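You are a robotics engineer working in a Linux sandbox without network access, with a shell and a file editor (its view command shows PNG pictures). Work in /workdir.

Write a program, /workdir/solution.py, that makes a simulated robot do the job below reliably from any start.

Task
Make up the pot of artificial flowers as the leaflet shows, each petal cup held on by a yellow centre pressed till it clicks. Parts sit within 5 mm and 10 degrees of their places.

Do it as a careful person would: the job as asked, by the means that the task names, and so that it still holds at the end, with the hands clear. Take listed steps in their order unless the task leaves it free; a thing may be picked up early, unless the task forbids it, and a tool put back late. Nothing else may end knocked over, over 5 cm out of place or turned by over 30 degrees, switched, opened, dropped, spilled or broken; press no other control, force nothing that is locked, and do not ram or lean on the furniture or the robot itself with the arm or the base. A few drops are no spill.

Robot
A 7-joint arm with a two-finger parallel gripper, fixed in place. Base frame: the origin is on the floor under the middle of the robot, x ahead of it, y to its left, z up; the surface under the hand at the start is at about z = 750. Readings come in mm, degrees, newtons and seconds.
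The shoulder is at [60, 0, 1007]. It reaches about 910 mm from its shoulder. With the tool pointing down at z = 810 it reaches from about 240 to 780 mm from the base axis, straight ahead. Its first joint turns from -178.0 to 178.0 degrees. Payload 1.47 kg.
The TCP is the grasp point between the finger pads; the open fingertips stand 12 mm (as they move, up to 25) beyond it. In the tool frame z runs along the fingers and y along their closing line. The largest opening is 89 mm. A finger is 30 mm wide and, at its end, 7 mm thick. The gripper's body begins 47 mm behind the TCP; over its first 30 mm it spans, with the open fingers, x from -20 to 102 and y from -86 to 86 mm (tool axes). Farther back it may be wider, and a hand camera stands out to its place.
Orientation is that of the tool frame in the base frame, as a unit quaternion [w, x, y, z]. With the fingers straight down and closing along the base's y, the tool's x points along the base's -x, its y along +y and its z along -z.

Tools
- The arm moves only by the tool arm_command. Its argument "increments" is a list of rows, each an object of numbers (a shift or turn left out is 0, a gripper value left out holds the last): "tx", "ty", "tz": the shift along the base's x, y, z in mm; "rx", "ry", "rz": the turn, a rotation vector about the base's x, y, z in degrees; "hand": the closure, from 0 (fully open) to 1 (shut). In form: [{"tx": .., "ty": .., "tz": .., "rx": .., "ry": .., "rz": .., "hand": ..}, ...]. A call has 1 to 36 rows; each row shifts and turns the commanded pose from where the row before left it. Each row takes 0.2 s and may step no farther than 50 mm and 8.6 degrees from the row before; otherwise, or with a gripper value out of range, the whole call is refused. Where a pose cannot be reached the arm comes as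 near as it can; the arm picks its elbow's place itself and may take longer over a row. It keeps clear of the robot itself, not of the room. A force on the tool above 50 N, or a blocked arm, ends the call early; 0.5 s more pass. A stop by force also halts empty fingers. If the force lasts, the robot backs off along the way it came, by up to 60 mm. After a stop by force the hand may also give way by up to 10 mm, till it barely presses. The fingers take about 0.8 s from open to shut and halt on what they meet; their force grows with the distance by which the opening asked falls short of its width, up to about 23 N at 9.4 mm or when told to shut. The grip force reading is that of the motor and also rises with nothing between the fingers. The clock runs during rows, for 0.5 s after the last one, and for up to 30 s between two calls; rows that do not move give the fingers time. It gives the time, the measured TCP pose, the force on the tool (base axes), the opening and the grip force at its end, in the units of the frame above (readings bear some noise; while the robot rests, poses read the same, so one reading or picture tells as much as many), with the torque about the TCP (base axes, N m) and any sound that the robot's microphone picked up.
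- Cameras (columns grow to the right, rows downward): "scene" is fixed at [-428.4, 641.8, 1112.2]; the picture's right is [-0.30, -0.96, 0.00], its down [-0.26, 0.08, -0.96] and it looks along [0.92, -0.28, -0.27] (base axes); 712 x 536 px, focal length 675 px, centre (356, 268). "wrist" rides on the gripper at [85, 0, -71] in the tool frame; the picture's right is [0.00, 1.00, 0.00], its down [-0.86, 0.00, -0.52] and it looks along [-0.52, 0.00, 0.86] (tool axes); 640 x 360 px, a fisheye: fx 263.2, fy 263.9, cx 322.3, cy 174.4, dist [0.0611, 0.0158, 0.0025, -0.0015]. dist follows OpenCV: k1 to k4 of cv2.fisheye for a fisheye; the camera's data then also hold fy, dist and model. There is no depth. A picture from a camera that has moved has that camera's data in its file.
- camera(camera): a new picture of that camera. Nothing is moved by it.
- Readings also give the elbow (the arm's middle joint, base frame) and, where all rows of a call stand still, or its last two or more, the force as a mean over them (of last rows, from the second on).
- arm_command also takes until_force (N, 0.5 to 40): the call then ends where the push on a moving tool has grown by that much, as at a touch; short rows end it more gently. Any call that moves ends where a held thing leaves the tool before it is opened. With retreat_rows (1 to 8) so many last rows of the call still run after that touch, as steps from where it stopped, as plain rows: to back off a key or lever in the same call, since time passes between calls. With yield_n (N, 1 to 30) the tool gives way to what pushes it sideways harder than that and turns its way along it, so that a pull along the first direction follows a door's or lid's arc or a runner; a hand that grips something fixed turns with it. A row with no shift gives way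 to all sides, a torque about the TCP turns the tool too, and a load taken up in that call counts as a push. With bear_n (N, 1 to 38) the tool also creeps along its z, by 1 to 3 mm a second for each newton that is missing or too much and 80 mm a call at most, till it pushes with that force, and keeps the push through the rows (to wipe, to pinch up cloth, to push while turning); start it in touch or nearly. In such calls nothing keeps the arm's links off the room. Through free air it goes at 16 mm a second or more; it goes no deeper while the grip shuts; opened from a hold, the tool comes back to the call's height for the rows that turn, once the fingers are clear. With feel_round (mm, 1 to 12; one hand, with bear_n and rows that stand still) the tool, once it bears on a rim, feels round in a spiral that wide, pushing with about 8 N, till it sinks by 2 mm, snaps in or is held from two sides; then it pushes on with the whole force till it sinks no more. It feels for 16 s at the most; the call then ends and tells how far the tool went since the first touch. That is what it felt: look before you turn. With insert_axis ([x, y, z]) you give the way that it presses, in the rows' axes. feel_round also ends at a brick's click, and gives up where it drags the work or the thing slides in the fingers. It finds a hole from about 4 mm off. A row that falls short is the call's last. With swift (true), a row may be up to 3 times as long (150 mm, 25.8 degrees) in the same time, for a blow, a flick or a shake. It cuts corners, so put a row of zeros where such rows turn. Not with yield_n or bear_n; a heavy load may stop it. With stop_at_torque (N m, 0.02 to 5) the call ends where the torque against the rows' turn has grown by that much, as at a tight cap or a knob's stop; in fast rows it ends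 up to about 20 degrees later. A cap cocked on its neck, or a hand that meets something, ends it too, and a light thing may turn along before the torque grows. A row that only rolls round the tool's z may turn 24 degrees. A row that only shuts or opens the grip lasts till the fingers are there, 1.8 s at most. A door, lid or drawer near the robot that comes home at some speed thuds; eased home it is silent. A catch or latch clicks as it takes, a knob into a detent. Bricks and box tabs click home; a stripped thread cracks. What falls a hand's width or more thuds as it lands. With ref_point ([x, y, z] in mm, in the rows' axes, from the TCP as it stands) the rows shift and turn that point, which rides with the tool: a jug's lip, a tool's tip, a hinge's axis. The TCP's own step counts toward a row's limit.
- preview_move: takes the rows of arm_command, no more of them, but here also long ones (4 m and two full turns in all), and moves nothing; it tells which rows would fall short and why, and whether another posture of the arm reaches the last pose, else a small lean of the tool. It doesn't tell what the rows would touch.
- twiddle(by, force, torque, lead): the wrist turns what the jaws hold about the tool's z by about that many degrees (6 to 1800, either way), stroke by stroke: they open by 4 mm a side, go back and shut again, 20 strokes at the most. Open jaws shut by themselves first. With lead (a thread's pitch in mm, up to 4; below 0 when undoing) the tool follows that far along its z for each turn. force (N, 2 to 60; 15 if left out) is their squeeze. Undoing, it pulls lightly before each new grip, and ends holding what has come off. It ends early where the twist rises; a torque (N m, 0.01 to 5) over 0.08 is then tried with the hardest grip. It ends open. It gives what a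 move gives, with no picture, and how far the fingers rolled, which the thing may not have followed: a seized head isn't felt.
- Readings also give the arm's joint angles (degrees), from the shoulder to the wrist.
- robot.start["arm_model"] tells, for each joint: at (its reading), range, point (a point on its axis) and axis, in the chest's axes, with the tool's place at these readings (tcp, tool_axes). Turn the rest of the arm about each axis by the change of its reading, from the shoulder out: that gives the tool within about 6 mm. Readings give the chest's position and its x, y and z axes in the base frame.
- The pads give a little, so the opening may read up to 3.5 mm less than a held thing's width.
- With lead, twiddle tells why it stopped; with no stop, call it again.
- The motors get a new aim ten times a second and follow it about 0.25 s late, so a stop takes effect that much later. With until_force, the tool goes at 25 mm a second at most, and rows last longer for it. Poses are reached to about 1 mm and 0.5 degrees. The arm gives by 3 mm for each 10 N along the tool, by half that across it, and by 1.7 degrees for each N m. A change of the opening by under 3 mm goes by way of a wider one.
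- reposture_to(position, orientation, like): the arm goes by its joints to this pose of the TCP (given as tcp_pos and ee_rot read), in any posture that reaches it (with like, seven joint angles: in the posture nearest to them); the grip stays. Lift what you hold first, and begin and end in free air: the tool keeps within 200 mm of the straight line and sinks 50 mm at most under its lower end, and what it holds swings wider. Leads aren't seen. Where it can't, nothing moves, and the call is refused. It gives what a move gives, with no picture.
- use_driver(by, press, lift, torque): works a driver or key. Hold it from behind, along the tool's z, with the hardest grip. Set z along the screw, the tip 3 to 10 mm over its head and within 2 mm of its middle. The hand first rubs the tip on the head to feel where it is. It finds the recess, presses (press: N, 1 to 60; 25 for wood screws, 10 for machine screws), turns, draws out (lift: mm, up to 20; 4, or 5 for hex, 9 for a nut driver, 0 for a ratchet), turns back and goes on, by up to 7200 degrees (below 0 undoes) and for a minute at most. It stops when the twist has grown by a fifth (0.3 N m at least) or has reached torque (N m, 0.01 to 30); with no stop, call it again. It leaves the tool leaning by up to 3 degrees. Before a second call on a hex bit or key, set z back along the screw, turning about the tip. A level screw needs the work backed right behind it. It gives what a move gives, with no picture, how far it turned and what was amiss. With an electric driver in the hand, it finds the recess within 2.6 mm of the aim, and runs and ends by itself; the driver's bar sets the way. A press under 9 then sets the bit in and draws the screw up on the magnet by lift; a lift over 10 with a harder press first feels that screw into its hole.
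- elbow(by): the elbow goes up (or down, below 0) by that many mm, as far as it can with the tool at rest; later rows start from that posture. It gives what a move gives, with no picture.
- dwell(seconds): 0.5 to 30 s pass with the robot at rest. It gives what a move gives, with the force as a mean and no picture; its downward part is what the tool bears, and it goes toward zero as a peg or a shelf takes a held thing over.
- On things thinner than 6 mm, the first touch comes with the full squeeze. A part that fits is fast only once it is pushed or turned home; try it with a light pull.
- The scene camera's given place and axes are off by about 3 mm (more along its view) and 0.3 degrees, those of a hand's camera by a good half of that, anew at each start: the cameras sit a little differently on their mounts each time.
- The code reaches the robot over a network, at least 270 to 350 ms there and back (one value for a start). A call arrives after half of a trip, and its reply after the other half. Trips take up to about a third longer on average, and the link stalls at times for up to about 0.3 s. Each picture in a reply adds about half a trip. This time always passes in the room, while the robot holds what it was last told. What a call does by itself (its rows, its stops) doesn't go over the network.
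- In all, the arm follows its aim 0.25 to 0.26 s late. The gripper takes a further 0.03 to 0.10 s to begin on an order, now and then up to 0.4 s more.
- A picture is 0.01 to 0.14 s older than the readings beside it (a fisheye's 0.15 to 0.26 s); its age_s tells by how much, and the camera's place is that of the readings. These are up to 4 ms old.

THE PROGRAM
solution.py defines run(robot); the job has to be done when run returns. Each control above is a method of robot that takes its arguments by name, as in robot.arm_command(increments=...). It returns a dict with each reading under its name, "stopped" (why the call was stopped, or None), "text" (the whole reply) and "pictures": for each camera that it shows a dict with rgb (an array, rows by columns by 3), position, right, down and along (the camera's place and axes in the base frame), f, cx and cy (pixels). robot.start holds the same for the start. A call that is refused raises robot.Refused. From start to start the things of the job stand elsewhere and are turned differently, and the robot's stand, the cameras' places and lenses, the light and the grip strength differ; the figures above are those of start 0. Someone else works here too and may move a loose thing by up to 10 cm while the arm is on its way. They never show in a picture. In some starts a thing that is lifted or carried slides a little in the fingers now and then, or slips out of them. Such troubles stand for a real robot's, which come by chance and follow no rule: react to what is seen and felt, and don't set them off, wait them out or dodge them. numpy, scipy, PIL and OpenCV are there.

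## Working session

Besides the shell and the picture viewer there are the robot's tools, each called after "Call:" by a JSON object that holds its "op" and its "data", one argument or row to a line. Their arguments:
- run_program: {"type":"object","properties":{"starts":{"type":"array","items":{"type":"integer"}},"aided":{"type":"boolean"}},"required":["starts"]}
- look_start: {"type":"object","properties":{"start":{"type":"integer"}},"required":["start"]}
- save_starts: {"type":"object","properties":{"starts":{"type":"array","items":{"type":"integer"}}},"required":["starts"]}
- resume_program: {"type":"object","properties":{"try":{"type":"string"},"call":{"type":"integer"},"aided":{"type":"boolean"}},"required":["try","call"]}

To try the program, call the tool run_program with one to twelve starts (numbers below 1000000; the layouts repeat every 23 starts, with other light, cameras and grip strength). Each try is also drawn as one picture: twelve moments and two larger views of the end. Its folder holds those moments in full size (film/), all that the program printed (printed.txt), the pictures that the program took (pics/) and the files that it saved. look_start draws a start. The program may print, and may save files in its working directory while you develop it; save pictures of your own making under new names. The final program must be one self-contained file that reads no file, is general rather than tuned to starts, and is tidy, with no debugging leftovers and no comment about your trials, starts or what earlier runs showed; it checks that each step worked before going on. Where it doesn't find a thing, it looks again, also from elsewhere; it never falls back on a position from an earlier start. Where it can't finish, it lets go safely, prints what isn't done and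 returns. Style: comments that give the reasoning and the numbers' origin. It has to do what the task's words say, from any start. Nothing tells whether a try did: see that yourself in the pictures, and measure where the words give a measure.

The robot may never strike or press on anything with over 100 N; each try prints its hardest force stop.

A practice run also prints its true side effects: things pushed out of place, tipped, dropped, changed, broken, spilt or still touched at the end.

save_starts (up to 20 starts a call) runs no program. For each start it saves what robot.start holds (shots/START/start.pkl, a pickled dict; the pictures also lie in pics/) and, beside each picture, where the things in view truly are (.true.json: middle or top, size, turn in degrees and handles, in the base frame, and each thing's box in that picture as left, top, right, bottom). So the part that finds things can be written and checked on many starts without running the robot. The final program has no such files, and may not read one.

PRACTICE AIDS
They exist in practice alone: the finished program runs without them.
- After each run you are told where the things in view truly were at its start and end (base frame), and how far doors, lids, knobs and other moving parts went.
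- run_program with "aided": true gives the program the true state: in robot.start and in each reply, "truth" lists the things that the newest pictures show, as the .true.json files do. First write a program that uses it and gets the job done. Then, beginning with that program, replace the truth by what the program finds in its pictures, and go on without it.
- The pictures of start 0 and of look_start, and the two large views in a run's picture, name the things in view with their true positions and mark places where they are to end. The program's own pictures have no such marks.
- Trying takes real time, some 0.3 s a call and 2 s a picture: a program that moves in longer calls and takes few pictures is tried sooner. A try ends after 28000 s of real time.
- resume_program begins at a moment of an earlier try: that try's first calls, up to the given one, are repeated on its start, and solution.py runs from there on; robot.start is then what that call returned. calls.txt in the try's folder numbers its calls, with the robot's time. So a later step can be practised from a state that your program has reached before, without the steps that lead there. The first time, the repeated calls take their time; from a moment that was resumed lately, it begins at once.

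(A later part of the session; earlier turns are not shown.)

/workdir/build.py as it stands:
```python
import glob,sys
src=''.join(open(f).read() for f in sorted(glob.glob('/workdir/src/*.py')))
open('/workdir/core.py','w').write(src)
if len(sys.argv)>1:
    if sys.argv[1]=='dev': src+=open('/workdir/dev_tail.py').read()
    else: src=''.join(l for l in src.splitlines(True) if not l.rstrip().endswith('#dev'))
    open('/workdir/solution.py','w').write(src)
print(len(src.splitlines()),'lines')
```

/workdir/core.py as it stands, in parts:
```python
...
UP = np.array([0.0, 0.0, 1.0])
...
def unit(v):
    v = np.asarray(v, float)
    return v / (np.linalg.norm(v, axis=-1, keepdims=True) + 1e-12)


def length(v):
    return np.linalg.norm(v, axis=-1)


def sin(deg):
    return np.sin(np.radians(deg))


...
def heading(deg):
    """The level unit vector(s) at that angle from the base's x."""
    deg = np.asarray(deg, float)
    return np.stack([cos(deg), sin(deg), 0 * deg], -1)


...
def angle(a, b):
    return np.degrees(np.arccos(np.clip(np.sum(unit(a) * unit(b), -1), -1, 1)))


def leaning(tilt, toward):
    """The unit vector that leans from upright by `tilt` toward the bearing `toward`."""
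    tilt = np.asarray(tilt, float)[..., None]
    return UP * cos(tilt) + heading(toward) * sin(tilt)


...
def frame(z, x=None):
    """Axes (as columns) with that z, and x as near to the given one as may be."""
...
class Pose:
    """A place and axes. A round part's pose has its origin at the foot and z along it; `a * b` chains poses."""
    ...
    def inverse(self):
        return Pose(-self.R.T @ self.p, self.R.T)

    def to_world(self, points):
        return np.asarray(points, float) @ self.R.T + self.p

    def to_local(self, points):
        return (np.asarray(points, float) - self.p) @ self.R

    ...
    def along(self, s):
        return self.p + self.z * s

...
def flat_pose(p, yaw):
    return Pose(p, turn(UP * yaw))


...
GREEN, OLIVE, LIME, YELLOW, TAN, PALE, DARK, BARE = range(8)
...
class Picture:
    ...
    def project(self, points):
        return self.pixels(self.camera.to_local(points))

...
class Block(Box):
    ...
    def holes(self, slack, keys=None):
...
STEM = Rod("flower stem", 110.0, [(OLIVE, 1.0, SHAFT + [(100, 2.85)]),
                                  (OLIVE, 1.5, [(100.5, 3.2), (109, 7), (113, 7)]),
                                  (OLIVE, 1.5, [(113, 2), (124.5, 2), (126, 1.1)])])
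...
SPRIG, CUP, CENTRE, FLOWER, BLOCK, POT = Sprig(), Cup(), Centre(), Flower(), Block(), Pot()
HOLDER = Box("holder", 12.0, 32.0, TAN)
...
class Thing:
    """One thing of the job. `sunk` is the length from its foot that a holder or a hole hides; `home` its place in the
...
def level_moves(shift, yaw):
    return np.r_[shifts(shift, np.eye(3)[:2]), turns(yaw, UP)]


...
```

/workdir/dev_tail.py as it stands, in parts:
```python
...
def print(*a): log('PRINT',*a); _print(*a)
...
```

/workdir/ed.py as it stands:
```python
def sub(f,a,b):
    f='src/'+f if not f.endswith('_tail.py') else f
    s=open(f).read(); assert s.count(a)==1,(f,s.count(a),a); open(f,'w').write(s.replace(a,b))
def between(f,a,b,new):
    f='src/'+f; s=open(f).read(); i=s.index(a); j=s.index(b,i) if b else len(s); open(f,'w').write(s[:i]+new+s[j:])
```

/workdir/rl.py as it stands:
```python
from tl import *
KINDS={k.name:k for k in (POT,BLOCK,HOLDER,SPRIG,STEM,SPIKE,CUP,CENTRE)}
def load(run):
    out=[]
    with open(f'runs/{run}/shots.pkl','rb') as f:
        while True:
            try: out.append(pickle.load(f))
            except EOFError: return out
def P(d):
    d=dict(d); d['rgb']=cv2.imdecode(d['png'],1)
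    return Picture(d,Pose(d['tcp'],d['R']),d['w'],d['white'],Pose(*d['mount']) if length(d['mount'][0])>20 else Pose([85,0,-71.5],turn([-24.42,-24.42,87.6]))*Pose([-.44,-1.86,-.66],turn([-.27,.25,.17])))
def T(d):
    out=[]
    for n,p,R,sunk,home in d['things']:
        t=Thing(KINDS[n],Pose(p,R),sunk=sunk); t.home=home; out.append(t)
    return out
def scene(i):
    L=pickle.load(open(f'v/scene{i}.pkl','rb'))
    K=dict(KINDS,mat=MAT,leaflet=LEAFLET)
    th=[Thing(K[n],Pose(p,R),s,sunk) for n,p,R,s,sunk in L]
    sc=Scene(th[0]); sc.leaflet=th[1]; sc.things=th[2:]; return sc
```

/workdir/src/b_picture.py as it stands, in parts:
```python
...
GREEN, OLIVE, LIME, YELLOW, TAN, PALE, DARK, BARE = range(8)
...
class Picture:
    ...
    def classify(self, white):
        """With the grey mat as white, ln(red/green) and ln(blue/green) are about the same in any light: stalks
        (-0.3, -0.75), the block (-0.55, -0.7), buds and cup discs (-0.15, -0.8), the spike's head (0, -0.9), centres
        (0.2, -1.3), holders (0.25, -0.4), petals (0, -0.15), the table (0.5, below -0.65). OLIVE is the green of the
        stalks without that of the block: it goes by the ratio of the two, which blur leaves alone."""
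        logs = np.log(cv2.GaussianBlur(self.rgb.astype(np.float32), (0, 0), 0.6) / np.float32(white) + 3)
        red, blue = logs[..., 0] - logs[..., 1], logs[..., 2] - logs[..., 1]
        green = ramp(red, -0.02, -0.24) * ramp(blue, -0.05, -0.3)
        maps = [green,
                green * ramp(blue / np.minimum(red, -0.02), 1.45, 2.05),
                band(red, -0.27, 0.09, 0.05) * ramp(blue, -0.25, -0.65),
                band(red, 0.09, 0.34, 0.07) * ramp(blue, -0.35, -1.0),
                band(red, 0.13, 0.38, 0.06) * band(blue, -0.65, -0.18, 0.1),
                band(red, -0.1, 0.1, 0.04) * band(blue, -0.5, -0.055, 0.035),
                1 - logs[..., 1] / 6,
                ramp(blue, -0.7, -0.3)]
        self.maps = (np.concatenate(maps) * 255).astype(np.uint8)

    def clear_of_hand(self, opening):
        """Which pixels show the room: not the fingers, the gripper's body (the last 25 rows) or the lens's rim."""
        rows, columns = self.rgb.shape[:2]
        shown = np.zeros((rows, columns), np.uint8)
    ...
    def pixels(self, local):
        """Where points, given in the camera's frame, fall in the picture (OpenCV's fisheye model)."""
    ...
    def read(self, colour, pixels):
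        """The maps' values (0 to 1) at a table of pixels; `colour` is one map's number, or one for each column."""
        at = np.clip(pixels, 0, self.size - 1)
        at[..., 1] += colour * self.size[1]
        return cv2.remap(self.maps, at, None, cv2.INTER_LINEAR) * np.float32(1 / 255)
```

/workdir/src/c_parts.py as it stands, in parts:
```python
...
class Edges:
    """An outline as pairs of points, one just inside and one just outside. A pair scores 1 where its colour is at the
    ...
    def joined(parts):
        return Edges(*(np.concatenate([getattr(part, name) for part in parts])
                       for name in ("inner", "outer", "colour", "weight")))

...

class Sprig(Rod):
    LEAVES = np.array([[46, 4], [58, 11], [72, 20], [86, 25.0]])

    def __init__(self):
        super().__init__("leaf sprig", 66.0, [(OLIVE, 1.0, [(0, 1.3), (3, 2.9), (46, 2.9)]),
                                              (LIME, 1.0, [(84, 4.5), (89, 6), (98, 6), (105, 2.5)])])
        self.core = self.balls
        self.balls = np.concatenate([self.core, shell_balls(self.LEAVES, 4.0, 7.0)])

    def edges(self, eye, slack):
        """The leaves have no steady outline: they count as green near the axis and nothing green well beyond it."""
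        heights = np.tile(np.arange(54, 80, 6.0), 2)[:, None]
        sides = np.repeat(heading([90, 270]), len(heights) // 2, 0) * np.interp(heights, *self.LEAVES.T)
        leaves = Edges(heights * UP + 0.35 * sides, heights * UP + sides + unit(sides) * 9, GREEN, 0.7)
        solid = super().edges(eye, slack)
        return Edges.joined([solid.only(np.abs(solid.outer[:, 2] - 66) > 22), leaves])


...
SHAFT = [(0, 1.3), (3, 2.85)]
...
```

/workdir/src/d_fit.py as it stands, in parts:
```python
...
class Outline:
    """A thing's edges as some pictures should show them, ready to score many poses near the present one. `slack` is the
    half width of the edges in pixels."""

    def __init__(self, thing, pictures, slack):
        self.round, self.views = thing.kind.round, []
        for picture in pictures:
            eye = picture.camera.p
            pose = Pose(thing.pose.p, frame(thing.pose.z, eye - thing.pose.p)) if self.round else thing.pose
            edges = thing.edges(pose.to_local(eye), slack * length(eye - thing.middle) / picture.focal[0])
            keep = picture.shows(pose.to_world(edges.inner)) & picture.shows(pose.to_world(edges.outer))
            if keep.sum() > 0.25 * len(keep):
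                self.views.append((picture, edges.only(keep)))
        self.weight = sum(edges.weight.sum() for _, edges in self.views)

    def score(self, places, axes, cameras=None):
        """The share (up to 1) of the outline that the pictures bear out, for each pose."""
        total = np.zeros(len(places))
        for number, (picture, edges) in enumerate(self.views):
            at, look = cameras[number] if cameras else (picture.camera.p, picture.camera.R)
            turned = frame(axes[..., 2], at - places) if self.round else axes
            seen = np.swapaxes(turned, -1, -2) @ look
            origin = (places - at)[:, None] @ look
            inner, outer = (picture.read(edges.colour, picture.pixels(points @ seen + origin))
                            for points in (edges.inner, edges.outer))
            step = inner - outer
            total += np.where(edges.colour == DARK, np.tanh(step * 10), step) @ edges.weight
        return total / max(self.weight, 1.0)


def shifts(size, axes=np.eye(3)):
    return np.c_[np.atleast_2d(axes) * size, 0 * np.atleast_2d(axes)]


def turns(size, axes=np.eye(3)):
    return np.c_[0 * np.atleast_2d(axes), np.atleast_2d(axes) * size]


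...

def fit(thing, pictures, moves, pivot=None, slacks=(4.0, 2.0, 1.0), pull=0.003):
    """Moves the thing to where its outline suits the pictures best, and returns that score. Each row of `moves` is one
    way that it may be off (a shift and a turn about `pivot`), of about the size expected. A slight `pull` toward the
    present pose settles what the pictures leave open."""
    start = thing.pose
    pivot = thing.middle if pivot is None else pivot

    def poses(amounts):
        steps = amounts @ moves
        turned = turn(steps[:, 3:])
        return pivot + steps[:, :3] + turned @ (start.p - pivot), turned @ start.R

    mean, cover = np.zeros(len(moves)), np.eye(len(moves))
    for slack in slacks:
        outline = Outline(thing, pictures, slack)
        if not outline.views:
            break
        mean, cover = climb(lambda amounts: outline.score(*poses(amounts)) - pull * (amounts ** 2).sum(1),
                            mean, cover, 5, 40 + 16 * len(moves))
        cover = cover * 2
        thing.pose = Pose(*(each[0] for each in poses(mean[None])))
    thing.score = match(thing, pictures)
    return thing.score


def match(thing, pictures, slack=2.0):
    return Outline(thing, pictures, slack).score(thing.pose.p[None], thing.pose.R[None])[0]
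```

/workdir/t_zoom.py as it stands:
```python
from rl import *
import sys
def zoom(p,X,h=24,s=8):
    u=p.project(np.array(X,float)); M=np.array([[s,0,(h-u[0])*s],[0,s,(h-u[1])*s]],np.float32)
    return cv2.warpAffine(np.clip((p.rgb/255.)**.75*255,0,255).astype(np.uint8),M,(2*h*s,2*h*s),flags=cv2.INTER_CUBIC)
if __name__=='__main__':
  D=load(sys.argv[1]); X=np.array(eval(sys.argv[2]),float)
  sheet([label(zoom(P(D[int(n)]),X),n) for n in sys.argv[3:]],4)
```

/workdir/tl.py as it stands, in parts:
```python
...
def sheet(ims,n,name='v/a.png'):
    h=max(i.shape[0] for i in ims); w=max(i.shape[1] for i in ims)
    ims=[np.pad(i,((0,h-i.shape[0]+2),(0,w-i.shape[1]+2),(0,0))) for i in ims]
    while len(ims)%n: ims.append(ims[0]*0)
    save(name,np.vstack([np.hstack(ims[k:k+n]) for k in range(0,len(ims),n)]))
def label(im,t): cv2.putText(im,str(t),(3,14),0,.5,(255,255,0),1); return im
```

View /workdir/v/a.png

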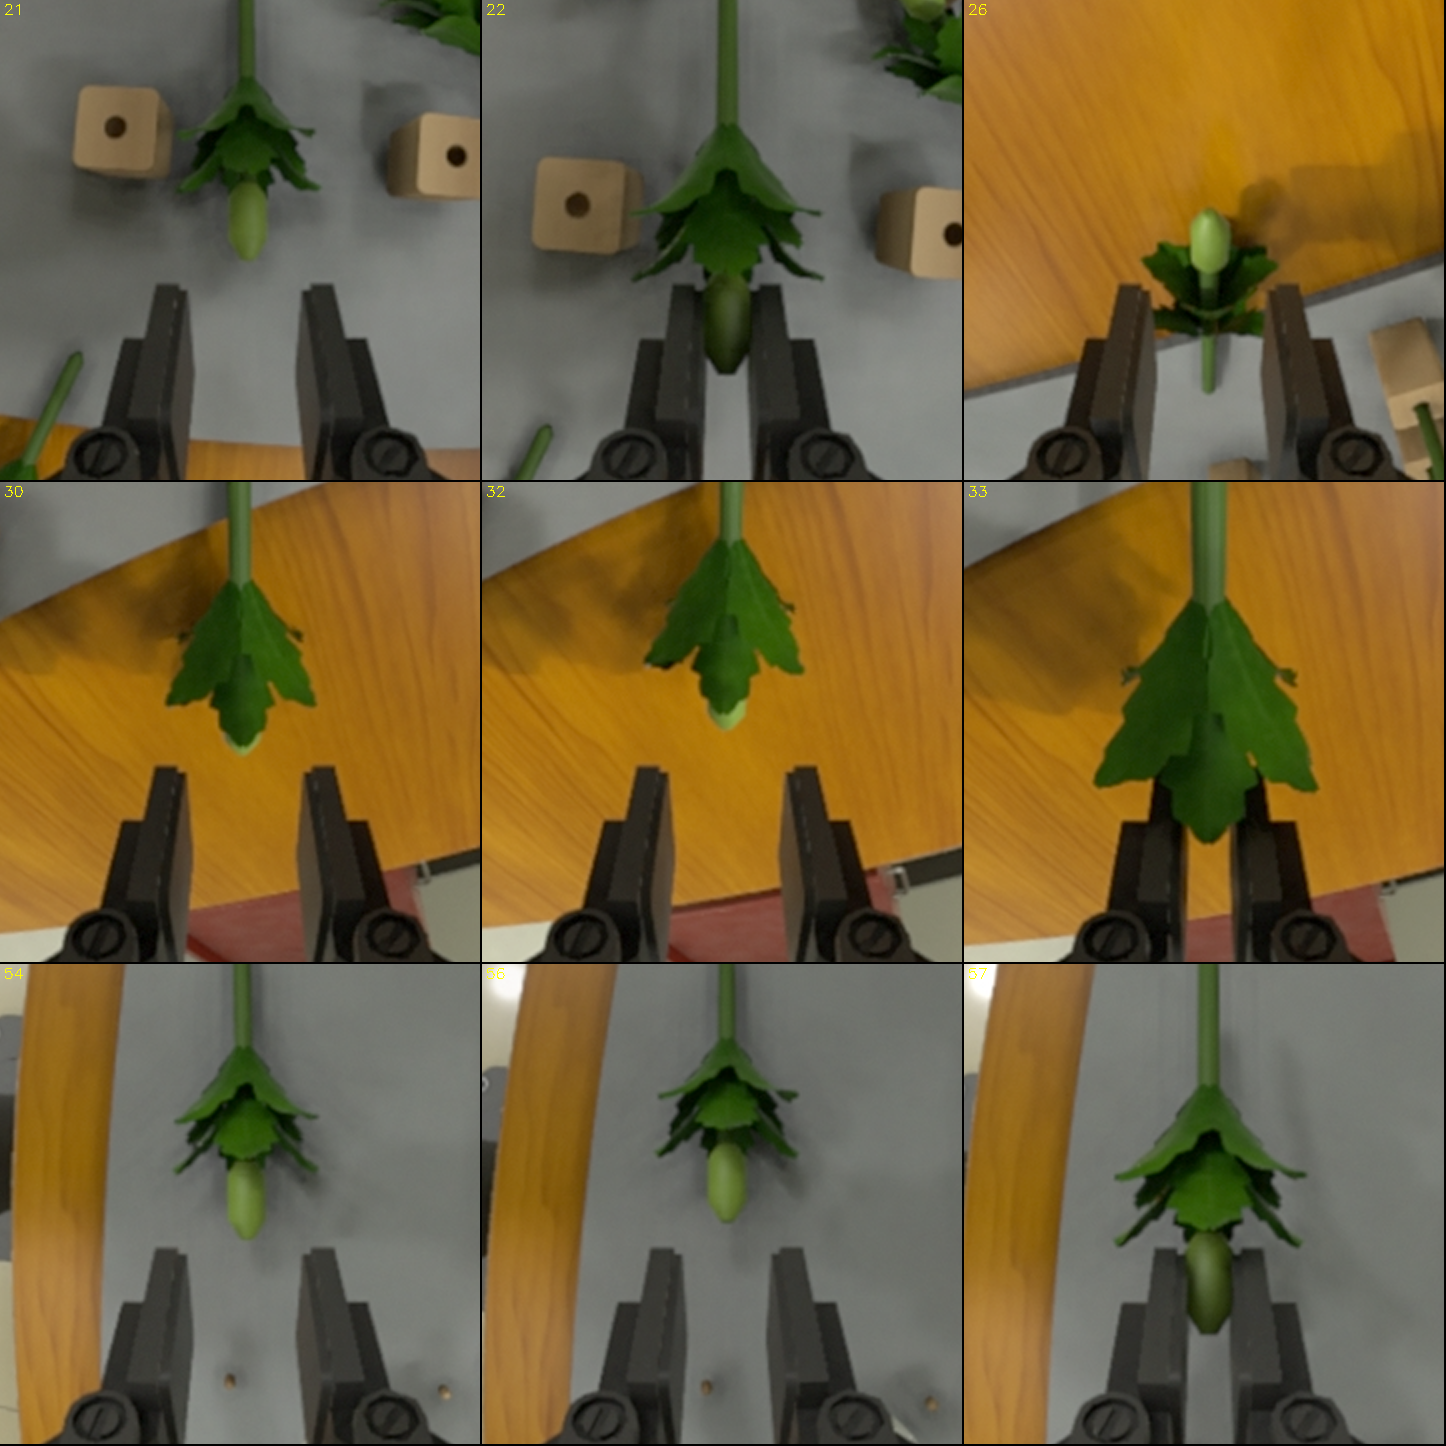

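```bash
cd /workdir && python - <<'E'
from ed import *
sub('b_picture.py',"""        self.maps = (np.concatenate(maps) * 255).astype(np.uint8)
""","""        self.maps = (np.concatenate(maps) * 255).astype(np.uint8)
        # Brightness and the two ratios, scaled so that a plain edge (0.5, 0.2 and 0.3) is a step of 20 in each.
        tones = np.dstack([logs[..., 1] * 40, red * 100 + 128, blue * 67 + 200])
        self.tones = np.clip(tones, 0, 255).astype(np.uint8)
""")
sub('b_picture.py',"""        return cv2.remap(self.maps, at, None, cv2.INTER_LINEAR) * np.float32(1 / 255)
""","""        return cv2.remap(self.maps, at, None, cv2.INTER_LINEAR) * np.float32(1 / 255)

    def contrast(self, pixels, others):
        \"\"\"How unlike two tables of pixels look, whatever their colours: 0.5 for a plain edge, 1 at the most.\"\"\"
        a, b = (cv2.remap(self.tones, at, None, cv2.INTER_LINEAR).astype(np.float32) for at in (pixels, others))
        step = length(a - b)
        return step / (step + 20)
""")
sub('d_fit.py',"""    half width of the edges in pixels.\"\"\"

    def __init__(self, thing, pictures, slack):
        self.round, self.views = thing.kind.round, []
""","""    half width of the edges in pixels. Colours fail in shadow and at a grazing view, so for a thing whose place is
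    nearly known, any contrast may count too, by the share `contrast`.\"\"\"

    def __init__(self, thing, pictures, slack, contrast=0.0):
        self.round, self.views, self.contrast = thing.kind.round, [], contrast
""")
between('d_fit.py',"    def score(self, places, axes, cameras=None):","def shifts(",'''    def score(self, places, axes):
        """The share (up to 1) of the outline that the pictures bear out, for each pose."""
        total = np.zeros(len(places))
        for picture, edges in self.views:
            at, look = picture.camera.p, picture.camera.R
            turned = frame(axes[..., 2], at - places) if self.round else axes
            seen, origin = np.swapaxes(turned, -1, -2) @ look, (places - at)[:, None] @ look
            inner, outer = (picture.pixels(points @ seen + origin) for points in (edges.inner, edges.outer))
            step = picture.read(edges.colour, inner) - picture.read(edges.colour, outer)
            step = np.where(edges.colour == DARK, np.tanh(step * 10), step)
            if self.contrast:
                step += self.contrast * (picture.contrast(inner, outer) - step)
            total += step @ edges.weight
        return total / max(self.weight, 1.0)


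''')
sub('d_fit.py',"slacks=(4.0, 2.0, 1.0), pull=0.003):","slacks=(4.0, 2.0, 1.0), pull=0.003, contrast=0.0):")
sub('d_fit.py',"outline = Outline(thing, pictures, slack)\n","outline = Outline(thing, pictures, slack, contrast)\n")
sub('d_fit.py',"thing.score = match(thing, pictures)","thing.score = match(thing, pictures, contrast)")
sub('d_fit.py',"""def match(thing, pictures, slack=2.0):
    return Outline(thing, pictures, slack).score""","""def match(thing, pictures, contrast=0.0):
    return Outline(thing, pictures, 2.0, contrast).score""")
E
python build.py; cat > t_held.py <<'E'
from rl import *
import sys
np.set_printoptions(precision=1,suppress=True,linewidth=170)
D=load('022_start7')
def prior(n0):  # in-hand prior from the picture taken right after the grasp
    d=D[n0]; p=P(d); ts=T(d); pinch=p.tool.along(15)
    t=min([t for t in ts if t.kind not in(HOLDER,POT)],key=lambda t:length(t.pose.along(t.kind.height*.85)-pinch)); return t.kind,p.tool.inverse()*t.pose
for n0,ns,H in [(22,[22,23],95),(37,[37,38],95),(46,[46,47],95),(57,[57,58],95),(62,[62,63,64,65,66],110),(70,[70,71],110),(74,[74,75],110),(163,[163,164],155),(79,[79,80,81],17),(85,[85,86,87],20),(98,[98,99,100],20),(104,[104,105,106,107],20),(119,[119,120,121,122],20)]:
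    kind,ih=prior(n0)
    for n in ns:
        p=P(D[n]); tool=p.tool; pinch=(tool*ih).along(H); y=tool.R[:,1]
        slide,side=unit(np.cross(y,pinch-p.camera.p)),np.cross(y,(tool*ih).z); out=[]
        for c in(.5,.8):
          for size in(1.,5.):
            moves=np.r_[shifts(.8*size,slide),turns((1.5 if kind.height>100 else .7)*size,y),shifts(.4,y),turns(1.,side)]
            t=Thing(kind,tool*ih); b=match(t,[p],c); fit(t,[p],moves,pinch,(1+2*size,1.5,1.),contrast=c)
            now=tool.inverse()*t.pose; out.append('%s %4.1f %.2f>%.2f'%(now.p-ih.p,angle(now.z,ih.z),b,t.score))
        print(n,kind.name[-6:],' | '.join(out))
E
python t_held.py
```

```text
1792 lines
22  sprig [0.2 0.5 0.5]  0.5 0.78>0.82 | [0.3 0.4 1.9]  0.8 0.78>0.81 | [0.  0.5 0.6]  0.5 0.76>0.79 | [0.1 0.5 1.7]  0.8 0.76>0.78
23  sprig [ 1.9  0.1 -0.7]  1.1 0.66>0.75 | [-6.4  0.5  9. ]  6.7 0.66>0.75 | [ 1.7  0.3 -0.4]  0.9 0.70>0.74 | [-6.1  0.4  7.2]  5.7 0.70>0.75
37  sprig [0.4 0.1 0.1]  0.2 0.83>0.83 | [0.1 0.2 4.4]  2.0 0.83>0.80 | [0.3 0.1 0.1]  0.2 0.79>0.79 | [0.3 0.2 0.1]  0.1 0.79>0.79
38  sprig [ 1.8  0.1 -0.9]  1.1 0.71>0.76 | [-10.1   0.2   9.5]  8.4 0.71>0.77 | [-1.3  0.1  1.8]  1.3 0.72>0.74 | [-9.8  0.2  9. ]  8.1 0.72>0.75
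46  sprig [-0.2 -0.9  2.9]  1.5 0.70>0.84 | [-0.4 -0.8  4.8]  2.3 0.70>0.84 | [-0.3 -0.8  1.7]  1.0 0.71>0.79 | [-0.5 -0.8  3.2]  1.7 0.71>0.80
47  sprig [-0.5  1.1  1.5]  1.1 0.65>0.79 | [-12.    1.2  11.3] 10.0 0.65>0.81 | [-2.6  1.4  3.5]  2.8 0.64>0.77 | [-11.9   1.3  11.2] 10.0 0.64>0.77
57  sprig [ 0.4 -0.1  0.5]  0.1 0.81>0.85 | [ 0.4 -0.1  1.7]  0.6 0.81>0.84 | [ 0.4 -0.1  0.8]  0.2 0.77>0.79 | [ 0.3 -0.   1.7]  0.6 0.77>0.79
58  sprig [ 2.2 -0.   0.5]  0.7 0.71>0.78 | [-2.4  0.   4.8]  3.1 0.71>0.78 | [-1.   0.1  2.4]  1.5 0.73>0.76 | [-1.5  0.   3.6]  2.2 0.73>0.76
62 r stem [-2.   0.8 -0.5]  0.8 0.61>0.65 | [-28.6   0.7  -3.2] 15.5 0.61>0.71 | [-1.   0.9 -0.5]  0.4 0.65>0.69 | [-31.5   0.8  -4.2] 17.0 0.65>0.69
63 r stem [ 3.   0.2 -0.5]  1.8 0.45>0.51 | [ 2.5  0.1 -0.5]  1.5 0.45>0.50 | [ 2.5  0.  -0.5]  1.6 0.56>0.60 | [ 2.5  0.  -0.5]  1.5 0.56>0.60
64 r stem [ 1.3 -0.2 -0.1]  0.7 0.50>0.50 | [-4.7 -0.3 -0.2]  2.4 0.50>0.51 | [ 2.4 -0.1 -0.4]  1.4 0.57>0.59 | [ 2.4  2.5 -0.6]  2.0 0.57>0.58
65 r stem [ 0.4 -0.6 -0.2]  0.4 0.49>0.52 | [ 0.5 -0.3 -0.3]  0.4 0.49>0.51 | [ 1.8  0.9 -0.4]  1.2 0.56>0.60 | [ 1.4 -0.5 -0.4]  0.9 0.56>0.59
66 r stem [ 1.  -0.4 -0.3]  0.7 0.47>0.50 | [-3.3 -0.7  7.9]  6.0 0.47>0.44 | [ 2.1  0.9 -0.4]  1.3 0.56>0.59 | [ 1.7  1.4 -0.5]  1.4 0.56>0.59
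70 r stem [-6.5 -1.2 -0.9]  3.1 0.44>0.51 | [-25.4  -1.   -2.6] 13.5 0.44>0.59 | [ 0.1 -1.3 -0.2]  0.6 0.57>0.61 | [-25.9  -0.9  -2.6] 13.8 0.57>0.67
71 r stem [-0.8 -1.1  0.2]  0.7 0.54>0.58 | [-38.8  -0.9  -5.7] 21.6 0.54>0.66 | [-0.1 -1.1  0.3]  0.6 0.61>0.65 | [-27.   -1.   -2.2] 14.9 0.61>0.68
74 r stem [-1.9 -0.1 -0.3]  0.9 0.50>0.51 | [-34.6  -0.1  -5.1] 18.6 0.50>0.63 | [-1.7  0.  -0.3]  0.7 0.61>0.63 | [-34.9  -0.1  -5.4] 18.6 0.61>0.68
75 r stem [-2.  -0.2 -0.1]  1.0 0.54>0.55 | [-42.   -0.1  -8.2] 22.5 0.54>0.65 | [-1.8 -0.2 -0.1]  0.9 0.63>0.65 | [-36.5  -0.1  -6.1] 19.4 0.63>0.68
163  spike [-8.5 -0.  -0. ]  3.3 0.60>0.68 | [-9.9 -0.   0. ]  3.9 0.60>0.67 | [-7.7 -0.1  0. ]  2.9 0.64>0.67 | [-10.7  -0.1  -0.1]  4.1 0.64>0.67
164  spike [-9.2 -0.  -0.2]  3.5 0.49>0.55 | [-33.2   0.   -1.7] 13.4 0.49>0.65 | [-6.7 -0.  -0.3]  2.4 0.59>0.61 | [-32.9   0.1  -1.6] 13.4 0.59>0.68
79 al cup [-0.4 -0.5 -0.3]  1.8 0.42>0.45 | [-0.3 -0.1 -0.4]  1.4 0.42>0.44 | [-0.2 -0.1 -0.2]  0.9 0.42>0.43 | [ 0.3 -0.  -0.4]  2.2 0.42>0.43
80 al cup [ 0.  -0.4 -0. ]  0.9 0.49>0.50 | [ 0.1 -0.2 -0.1]  1.1 0.49>0.50 | [ 0.  -0.4 -0.1]  1.0 0.48>0.49 | [ 0.2 -0.1 -0.2]  1.4 0.48>0.49
81 al cup [ 0.  -0.5  0. ]  1.1 0.49>0.51 | [ 0.2 -0.3 -0.1]  1.5 0.49>0.51 | [ 0.1 -0.3  0. ]  0.8 0.51>0.53 | [ 0.5 -0.3 -0.3]  2.7 0.51>0.53
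85 centre [-0.4 -0.6 -0.1]  1.7 0.78>0.82 | [-0.8 -0.3  0.2]  3.1 0.78>0.85 | [-0.4 -0.6 -0.1]  1.5 0.78>0.81 | [-0.7 -0.3  0.1]  2.5 0.78>0.82
86 centre [-0.2 -0.4  0.2]  1.5 0.63>0.70 | [-1.2 -0.3  0.4]  5.1 0.63>0.73 | [-0.3 -0.3 -0.1]  1.2 0.70>0.70 | [-1.5 -0.4  0.5]  6.2 0.70>0.73
87 centre [-0.1 -0.4  0.3]  1.5 0.75>0.77 | [-1.6 -0.4  0.2]  5.6 0.75>0.81 | [-0.3 -0.2 -0.1]  1.5 0.74>0.76 | [-0.8 -0.4  0.3]  3.3 0.74>0.78
98 centre [-0.6  1.2 -0.1]  1.7 0.62>0.75 | [-1.4  0.6  0.3]  5.4 0.62>0.79 | [-0.5  1.1 -0. ]  1.6 0.67>0.76 | [-1.4  0.9  0.3]  5.2 0.67>0.80
99 centre [-0.5  1.2 -0.1]  1.6 0.68>0.81 | [-0.8 -0.1 -0.3]  1.3 0.68>0.73 | [-0.3  1.1 -0.2]  0.7 0.73>0.79 | [-2.8 -0.2 -2. ]  2.1 0.73>0.24
100 centre [0.2 0.4 0.4]  0.8 0.58>0.64 | [-3.7  0.3 -2.7]  2.5 0.58>0.18 | [0.1 0.3 0.5]  1.3 0.64>0.70 | [-3.1  0.2 -2.6]  1.0 0.64>0.29
104 centre [-0.2 -0.7  0.2]  1.3 0.72>0.85 | [-0.8 -0.6 -0. ]  2.3 0.72>0.82 | [-0.3 -0.7 -0. ]  0.7 0.74>0.80 | [-0.9 -0.7 -0.1]  2.5 0.74>0.80
105 centre [-0.2 -0.3 -0.2]  0.4 0.73>0.76 | [-0.7 -0.5  0.2]  2.8 0.73>0.76 | [-0.2 -0.4 -0.2]  0.4 0.74>0.75 | [-0.7 -0.4  0.1]  2.7 0.74>0.76
106 centre [-0.  -0.8  0.2]  0.7 0.58>0.81 | [-1.5 -0.5  0.1]  5.4 0.58>0.65 | [ 0.  -0.8  0.2]  0.6 0.60>0.78 | [-4.1  0.4 -4.3]  1.8 0.60>0.35
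107 centre [ 0.  -0.7  0. ]  0.2 0.63>0.77 | [-2.  -0.5 -0.1]  5.6 0.63>0.66 | [-0.2 -0.3 -0. ]  0.7 0.68>0.75 | [-1.5 -0.5 -0.2]  3.8 0.68>0.67
119 centre [-0.9  0.2 -0.5]  1.7 0.65>0.84 | [-1.4  0.2 -0.2]  3.7 0.65>0.85 | [-0.9  0.2 -0.5]  1.7 0.69>0.81 | [-1.3  0.2 -0.3]  3.0 0.69>0.81
120 centre [-0.8  0.3 -0.4]  1.0 0.67>0.81 | [-1.1  0.3 -0.2]  2.5 0.67>0.78 | [-0.7  0.3 -0.5]  0.9 0.72>0.79 | [-1.1  0.3 -0.2]  2.6 0.72>0.78
121 centre [-0.6 -0.4 -0.4]  0.5 0.65>0.76 | [-4.1 -0.4 -0.9]  9.8 0.65>0.53 | [-0.4 -0.5 -0.4]  0.4 0.67>0.75 | [-0.9  0.1 -3.7]  8.4 0.67>0.40
122 centre [-0.1 -0.1 -0.2]  0.6 0.67>0.72 | [-3.8 -0.3 -3.8]  1.2 0.67>0.22 | [-0.1 -0.2 -0.2]  0.7 0.66>0.73 | [-1.8  0.  -3.7]  6.3 0.66>0.42
```

```bash
cd /workdir && python - <<'E'
from ed import *
sub('c_parts.py','''class Sprig(Rod):
''','''class Foot(Kind):
    """The end of a shaft, alone or with the rest of its outline. Pairs across the shaft count for it above the foot
    and against it beyond, so that a fit cannot gain by leaving out a faint end."""
    round = True

    def __init__(self, rod, alone=False):
        super().__init__(rod.name, rod.height, rod.middle, rod.balls)
        self.rod, self.alone = rod, alone

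    def edges(self, eye, slack):
        slant = max(angle(eye, UP), 12.0)
        end = min(height - radius / np.tan(np.radians(slant)) for height, radius in SHAFT)
        steps = np.tile(np.arange(-5.5, 6), 2)
        axis = UP * (end + steps[:, None] * slack / sin(slant))
        foot = Edges(axis, axis + np.repeat(heading([90, 270]), 12, 0) * (4 + slack), OLIVE, 2 * np.sign(steps))
        return foot if self.alone else Edges.joined([foot, self.rod.edges(eye, slack)])


class Sprig(Rod):
''')
sub('d_fit.py',"sum(edges.weight.sum() for","sum(edges.weight.clip(0).sum() for")
E
python build.py; cat > t_held.py <<'E'
from rl import *
import sys
from t_zoom import zoom
np.set_printoptions(precision=1,suppress=True,linewidth=170)
D=load('022_start7'); ims=[]
def prior(n0):  # in-hand prior from the picture taken right after the grasp
    d=D[n0]; p=P(d); ts=T(d); pinch=p.tool.along(15)
    t=min([t for t in ts if t.kind not in(HOLDER,POT)],key=lambda t:length(t.pose.along(t.kind.height*.85)-pinch)); return t.kind,p.tool.inverse()*t.pose
for n0,ns,H in [(22,[22,23],95),(37,[37,38],95),(46,[46,47],95),(57,[57,58],95),(62,[62,63,64,65],110),(70,[70,71],110),(74,[74,75],110),(163,[163,164],155)]:
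    kind,ih=prior(n0)
    for n in ns:
        p=P(D[n]); tool=p.tool; pinch=(tool*ih).along(H); y=tool.R[:,1]
        slide,side=unit(np.cross(y,pinch-p.camera.p)),np.cross(y,(tool*ih).z); out=[]
        for c in(.7,):
          for size in(1.,4.):
            moves=np.r_[shifts(.8*size,slide),turns(1.5*size,y),shifts(.6,y),turns(1.,side)]
            t=Thing(Foot(kind),tool*ih); b=match(t,[p],c); fit(t,[p],moves,pinch,(1+2*size,2,1.),contrast=c)
            now=tool.inverse()*t.pose; out.append('%s %4.1f %.2f>%.2f foot %.2f'%(now.p-ih.p,angle(now.z,ih.z),b,t.score,match(Thing(Foot(kind,True),t.pose),[p],c)))
            if size==1:
                im=zoom(p,t.pose.p,20,7); e=Thing(kind,t.pose); eye=p.camera.p; q=Pose(t.pose.p,frame(t.pose.z,eye-t.pose.p)); ed=kind.edges(q.to_local(eye),.1)
                for u in (p.project(q.to_world(ed.inner))-p.project(t.pose.p)+20)*7: cv2.circle(im,tuple(map(int,u)),1,(255,0,255),-1)
                ims.append(label(im,n))
        print(n,kind.name[-6:],' | '.join(out))
sheet(ims,6)
E
python t_held.py
```

```text
1810 lines
22  sprig [0.6 0.5 0.5]  0.4 0.73>0.77 foot 0.72 | [0.5 0.4 1.7]  0.6 0.73>0.76 foot 0.72
23  sprig [ 1.5  0.1 -0.6]  0.9 0.56>0.59 foot 0.40 | [1.5 0.1 0.4]  0.4 0.56>0.59 foot 0.40
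37  sprig [ 0.6  0.1 -0.1]  0.3 0.71>0.73 foot 0.63 | [0.6 0.1 0. ]  0.3 0.71>0.73 foot 0.63
38  sprig [ 0.9 -0.2 -0.3]  0.5 0.61>0.61 foot 0.49 | [ 1.  -0.4  0.1]  0.5 0.61>0.62 foot 0.50
46  sprig [ 0.1 -0.8  1.5]  0.8 0.68>0.74 foot 0.66 | [-0.1 -0.8  2.8]  1.4 0.68>0.75 foot 0.67
47  sprig [-0.5  0.6  1.3]  0.9 0.60>0.66 foot 0.56 | [-0.7  0.8  2.1]  1.4 0.60>0.66 foot 0.54
57  sprig [0.8 0.1 0.6]  0.1 0.73>0.77 foot 0.72 | [0.8 0.  1.2]  0.2 0.73>0.77 foot 0.72
58  sprig [-0.  -0.   1.1]  0.5 0.61>0.62 foot 0.44 | [ 0.3 -0.1  2. ]  0.8 0.61>0.62 foot 0.44
62 r stem [ 0.2  1.1 -0.3]  0.7 0.58>0.62 foot 0.51 | [ 0.4  1.1 -0.6]  0.7 0.58>0.62 foot 0.51
63 r stem [ 6.7  1.4 -0.8]  3.8 0.38>0.50 foot 0.33 | [ 7.3  1.7 -0.6]  4.1 0.38>0.49 foot 0.32
64 r stem [ 7.9  1.6 -0.3]  4.3 0.40>0.49 foot 0.34 | [ 2.6 -0.3 -0.5]  1.6 0.40>0.42 foot 0.09
65 r stem [ 0.1 -0.6 -0.3]  0.3 0.41>0.47 foot 0.20 | [ 0.4 -0.6 -0.3]  0.4 0.41>0.46 foot 0.18
70 r stem [-0.6 -1.2 -0.3]  0.6 0.42>0.47 foot 0.20 | [-0.6 -1.3 -0.3]  0.6 0.42>0.47 foot 0.20
71 r stem [ 0.5 -1.1  0.3]  0.4 0.55>0.60 foot 0.52 | [ 0.6 -1.2  0.4]  0.5 0.55>0.59 foot 0.52
74 r stem [ 6.8 -0.9 -0.1]  3.5 0.41>0.52 foot 0.42 | [-21.8  -0.2  -3.3] 10.7 0.41>0.50 foot 0.19
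75 r stem [-1.  -0.5 -0.1]  0.6 0.54>0.56 foot 0.41 | [-1.  -0.5 -0.1]  0.5 0.54>0.55 foot 0.41
163  spike [-0.7 -0.2  0.4]  0.4 0.51>0.52 foot 0.26 | [-0.5 -0.3  0.5]  0.4 0.51>0.52 foot 0.26
164  spike [ 3.2 -0.  -0.7]  1.4 0.47>0.52 foot 0.44 | [ 3.1 -0.1 -0.8]  1.4 0.47>0.53 foot 0.44
```

View /workdir/v/a.png

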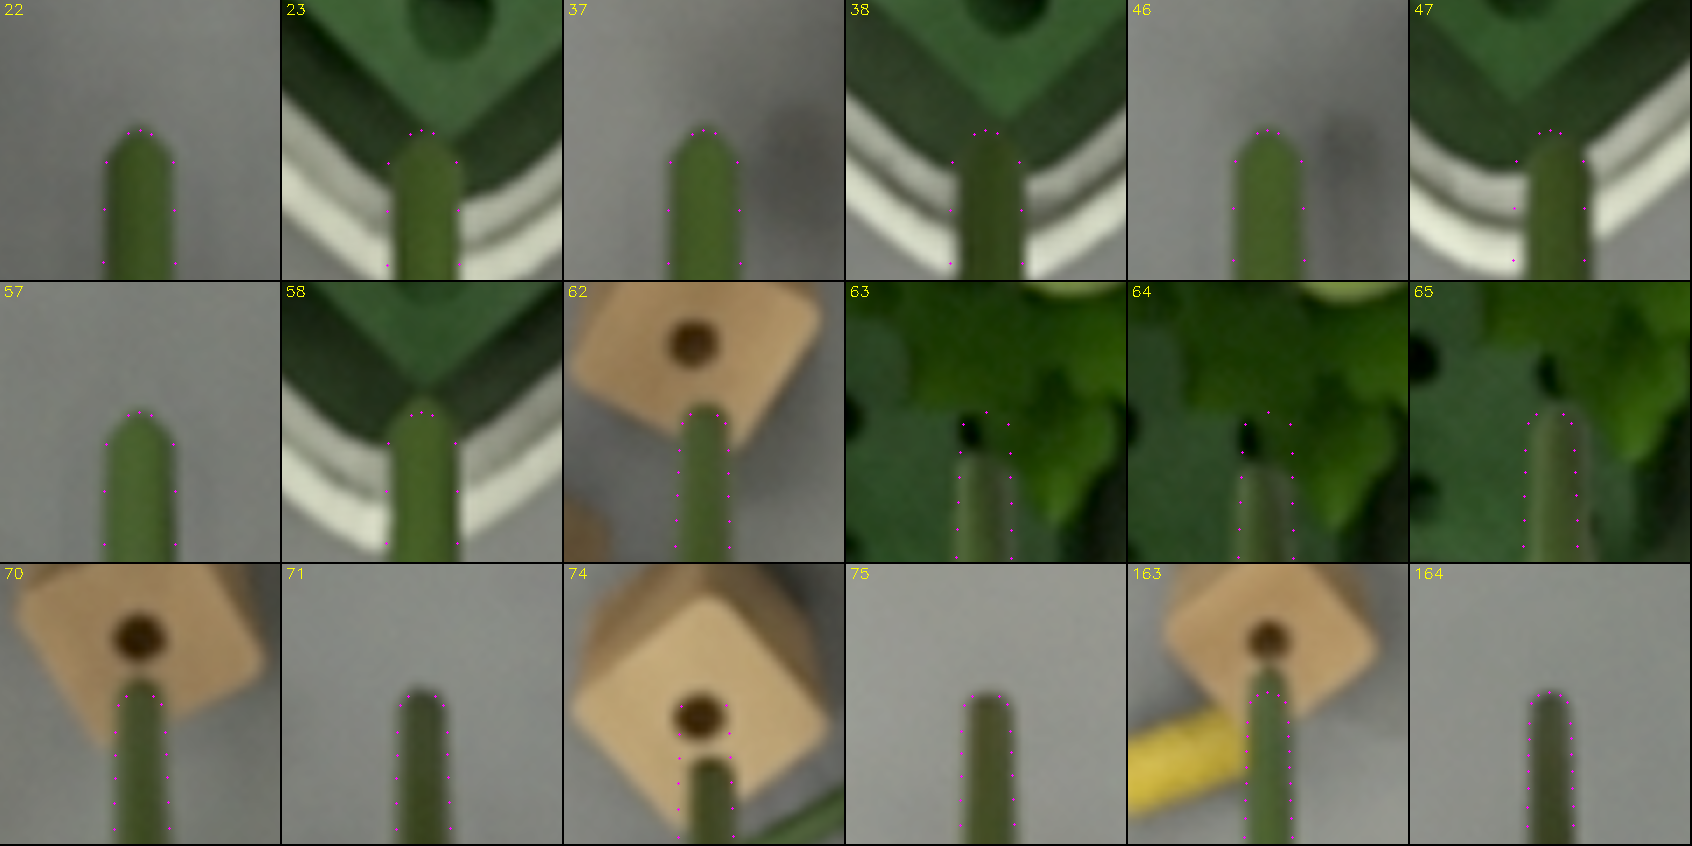

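```bash
cd /workdir && cat > t_trk.py <<'E'
from rl import *
from t_zoom import zoom
np.set_printoptions(precision=1,suppress=True,linewidth=170)
D=load('022_start7')
class Holes(Kind):
    def __init__(s,keys): super().__init__('holes',34,34,BLOCK.balls); s.keys=keys
    def edges(s,eye,slack): return Edges.joined(BLOCK.holes(slack,s.keys))
for n in [19,23,24,38,39,47,48,58,59,63,64,65,66,67,80,81,82,87,88,100,107]:
    p=P(D[n]); used=[t.home for t in T(D[n+1]) if t.kind in(SPRIG,STEM) and t.home]
    keys=[k for k in Block.CORNERS+Block.SIDES+Block.MIDDLE if k not in used]; o=[]
    for c in (0,):
        t=Thing(Holes(keys),flat_pose([508.3,107.2,802],0)); b=match(t,[p],c); fit(t,[p],level_moves(1.5,1.5),contrast=c)
        o.append('%s %.1f %.2f>%.2f'%(t.pose.p[:2],t.pose.yaw,b,t.score))
        t=Thing(Holes(keys),flat_pose([508.3,107.2,802],0)); fit(t,[p],np.r_[level_moves(1.5,1.5),shifts(1,UP)],contrast=c)
        o.append('%s %.1f %.2f'%(t.pose.p,t.pose.yaw,t.score))
    print(n,len(keys),' | '.join(o))
E
python t_trk.py
```

```text
19 9 [508.4 107.7] 0.4 0.86>0.91 | [508.7 107.7 802.3] 0.5 0.93
23 8 [508.3 107.2] 0.0 0.00>0.00 | [508.3 107.2 802. ] 0.0 0.00
24 8 [506.5 106.5] 0.0 0.76>0.85 | [506.9 106.7 800.5] -0.0 0.87
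38 7 [508.3 107.2] 0.0 0.00>0.00 | [508.3 107.2 802. ] 0.0 0.00
39 7 [508.9 107.4] -0.2 0.94>0.96 | [508.9 107.4 801.6] -0.5 0.96
47 6 [508.3 107.2] 0.0 0.00>0.00 | [508.3 107.2 802. ] 0.0 0.00
48 6 [508.7 109.2] 0.1 0.61>0.90 | [508.7 108.8 801.1] 0.6 0.92
58 5 [508.3 107.2] 0.0 0.00>0.00 | [508.3 107.2 802. ] 0.0 0.00
59 5 [507.9 109.1] -0.1 0.78>0.87 | [508.  109.1 802.4] -0.0 0.89
63 5 [508.3 107.7] -1.8 0.65>0.67 | [508.  107.6 801.6] -1.8 0.67
64 5 [507.6 108.2] -1.2 0.64>0.68 | [507.6 108.1 801.2] -0.9 0.69
65 5 [507.9 108.2] -1.8 0.64>0.67 | [507.9 107.8 801.6] -2.0 0.68
66 4 [509.1 108. ] -1.5 0.70>0.73 | [508.8 107.9 801.5] -1.4 0.74
67 4 [508.5 108.5] -0.8 0.66>0.72 | [508.5 108.2 801.5] -1.6 0.73
80 4 [507.9 108.5] -0.2 0.93>0.97 | [507.9 108.3 801.7] 0.1 0.97
81 4 [508.6 107.7] 0.2 0.98>0.98 | [508.6 107.7 801.9] 0.2 0.98
82 4 [508.3 107.9] 0.0 0.97>0.98 | [508.3 107.9 801.7] 0.2 0.98
87 4 [508.2 107.9] -0.2 0.96>0.98 | [508.1 107.9 801.8] -0.0 0.98
88 4 [507.9 108.2] -0.2 0.94>0.98 | [507.9 108.1 801.9] -0.1 0.97
100 4 [507.6 107.9] -0.2 0.94>0.97 | [507.6 107.8 801.5] -0.3 0.97
107 4 [508.1 108.1] -0.4 0.94>0.97 | [508.  108.1 801.8] -0.4 0.97
```

```bash
cd /workdir && cat > t_flo.py <<'E'
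from rl import *
from t_zoom import zoom
np.set_printoptions(precision=1,suppress=True,linewidth=170)
D=load('022_start7'); ims=[]
def over(p,t,X):
    im=zoom(p,X,26,7); eye=p.camera.p; q=Pose(t.pose.p,frame(t.pose.z,eye-t.pose.p)); ed=t.edges(q.to_local(eye),.05)
    for u in (p.project(q.to_world(ed.inner))-p.project(X)+26)*7: cv2.circle(im,tuple(map(int,u)),1,(255,0,255),-1)
    return im
hole=flat_pose([508.2,107.9,802],0)*BLOCK.hole((1,0)); piv=hole.along(-14); z=leaning(19,0); P0=Pose(piv-z*14,frame(z))
class Fl2(Flower):
    def edges(s,eye,slack):
        e=super().edges(eye,slack); disc=e.colour==LIME; e.weight=np.where(disc,2.5,e.weight); return e
for kind,sets in((STEM,[[80],[81],[80,81],[67]]),(FLOWER,[[82],[86],[87],[86,87]]),(Fl2(),[[82],[86],[87],[86,87]])):
  for ns in sets:
    ps=[P(D[n]) for n in ns]; o=[]
    for c in(0,.5,.8):
        t=Thing(kind,P0,sunk=85.); moves=np.r_[turns(2,P0.R.T[:2]),shifts(1 if len(ns)>1 else .05,z)]
        fit(t,ps,moves,piv,contrast=c); o.append('%s %.2f'%(t.pose.along(126),t.score))
    print(kind.name,ns,' | '.join(o)); ims.append(label(over(ps[-1],t,t.pose.along(117)),ns))
sheet(ims,4)
E
python t_flo.py
```

```text
flower stem [80] [559.7 107.  928.8] 0.96 | [559.8 106.9 928.8] 0.87 | [559.9 106.8 928.8] 0.82
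flower stem [81] [561.3 106.2 928.3] 0.99 | [561.3 106.2 928.3] 0.87 | [561.3 106.1 928.3] 0.80
flower stem [80, 81] [561.  106.3 927.1] 0.96 | [561.  106.3 927.1] 0.86 | [561.  106.3 927.1] 0.81
flower stem [67] [568.7 101.7 925.2] 0.26 | [556.3 111.5 929.8] 0.41 | [554.9 108.8 930.3] 0.39
flower [82] [559.6 103.  928.7] 0.40 | [559.7 103.4 928.7] 0.45 | [560.8 104.8 928.4] 0.53
flower [86] [562.4 106.9 927.9] 0.50 | [562.3 106.5 927.9] 0.56 | [562.  106.4 928. ] 0.59
flower [87] [564.1 104.5 927.2] 0.36 | [563.9 104.8 927.3] 0.43 | [561.1 106.3 928.3] 0.52
flower [86, 87] [562.5 106.5 928.4] 0.39 | [562.  106.4 929. ] 0.49 | [561.5 106.2 928.9] 0.55
flower [82] [563.  107.6 927.7] 0.27 | [559.9 103.  928.7] 0.43 | [560.8 105.  928.4] 0.52
flower [86] [562.7 106.6 927.8] 0.46 | [562.6 106.5 927.8] 0.54 | [562.2 106.4 927.9] 0.60
flower [87] [564.5 104.3 927.1] 0.32 | [562.7 104.9 927.7] 0.40 | [561.  106.2 928.4] 0.52
flower [86, 87] [562.8 106.4 928.2] 0.35 | [562.4 106.4 928.5] 0.47 | [561.7 106.1 928.9] 0.55
```

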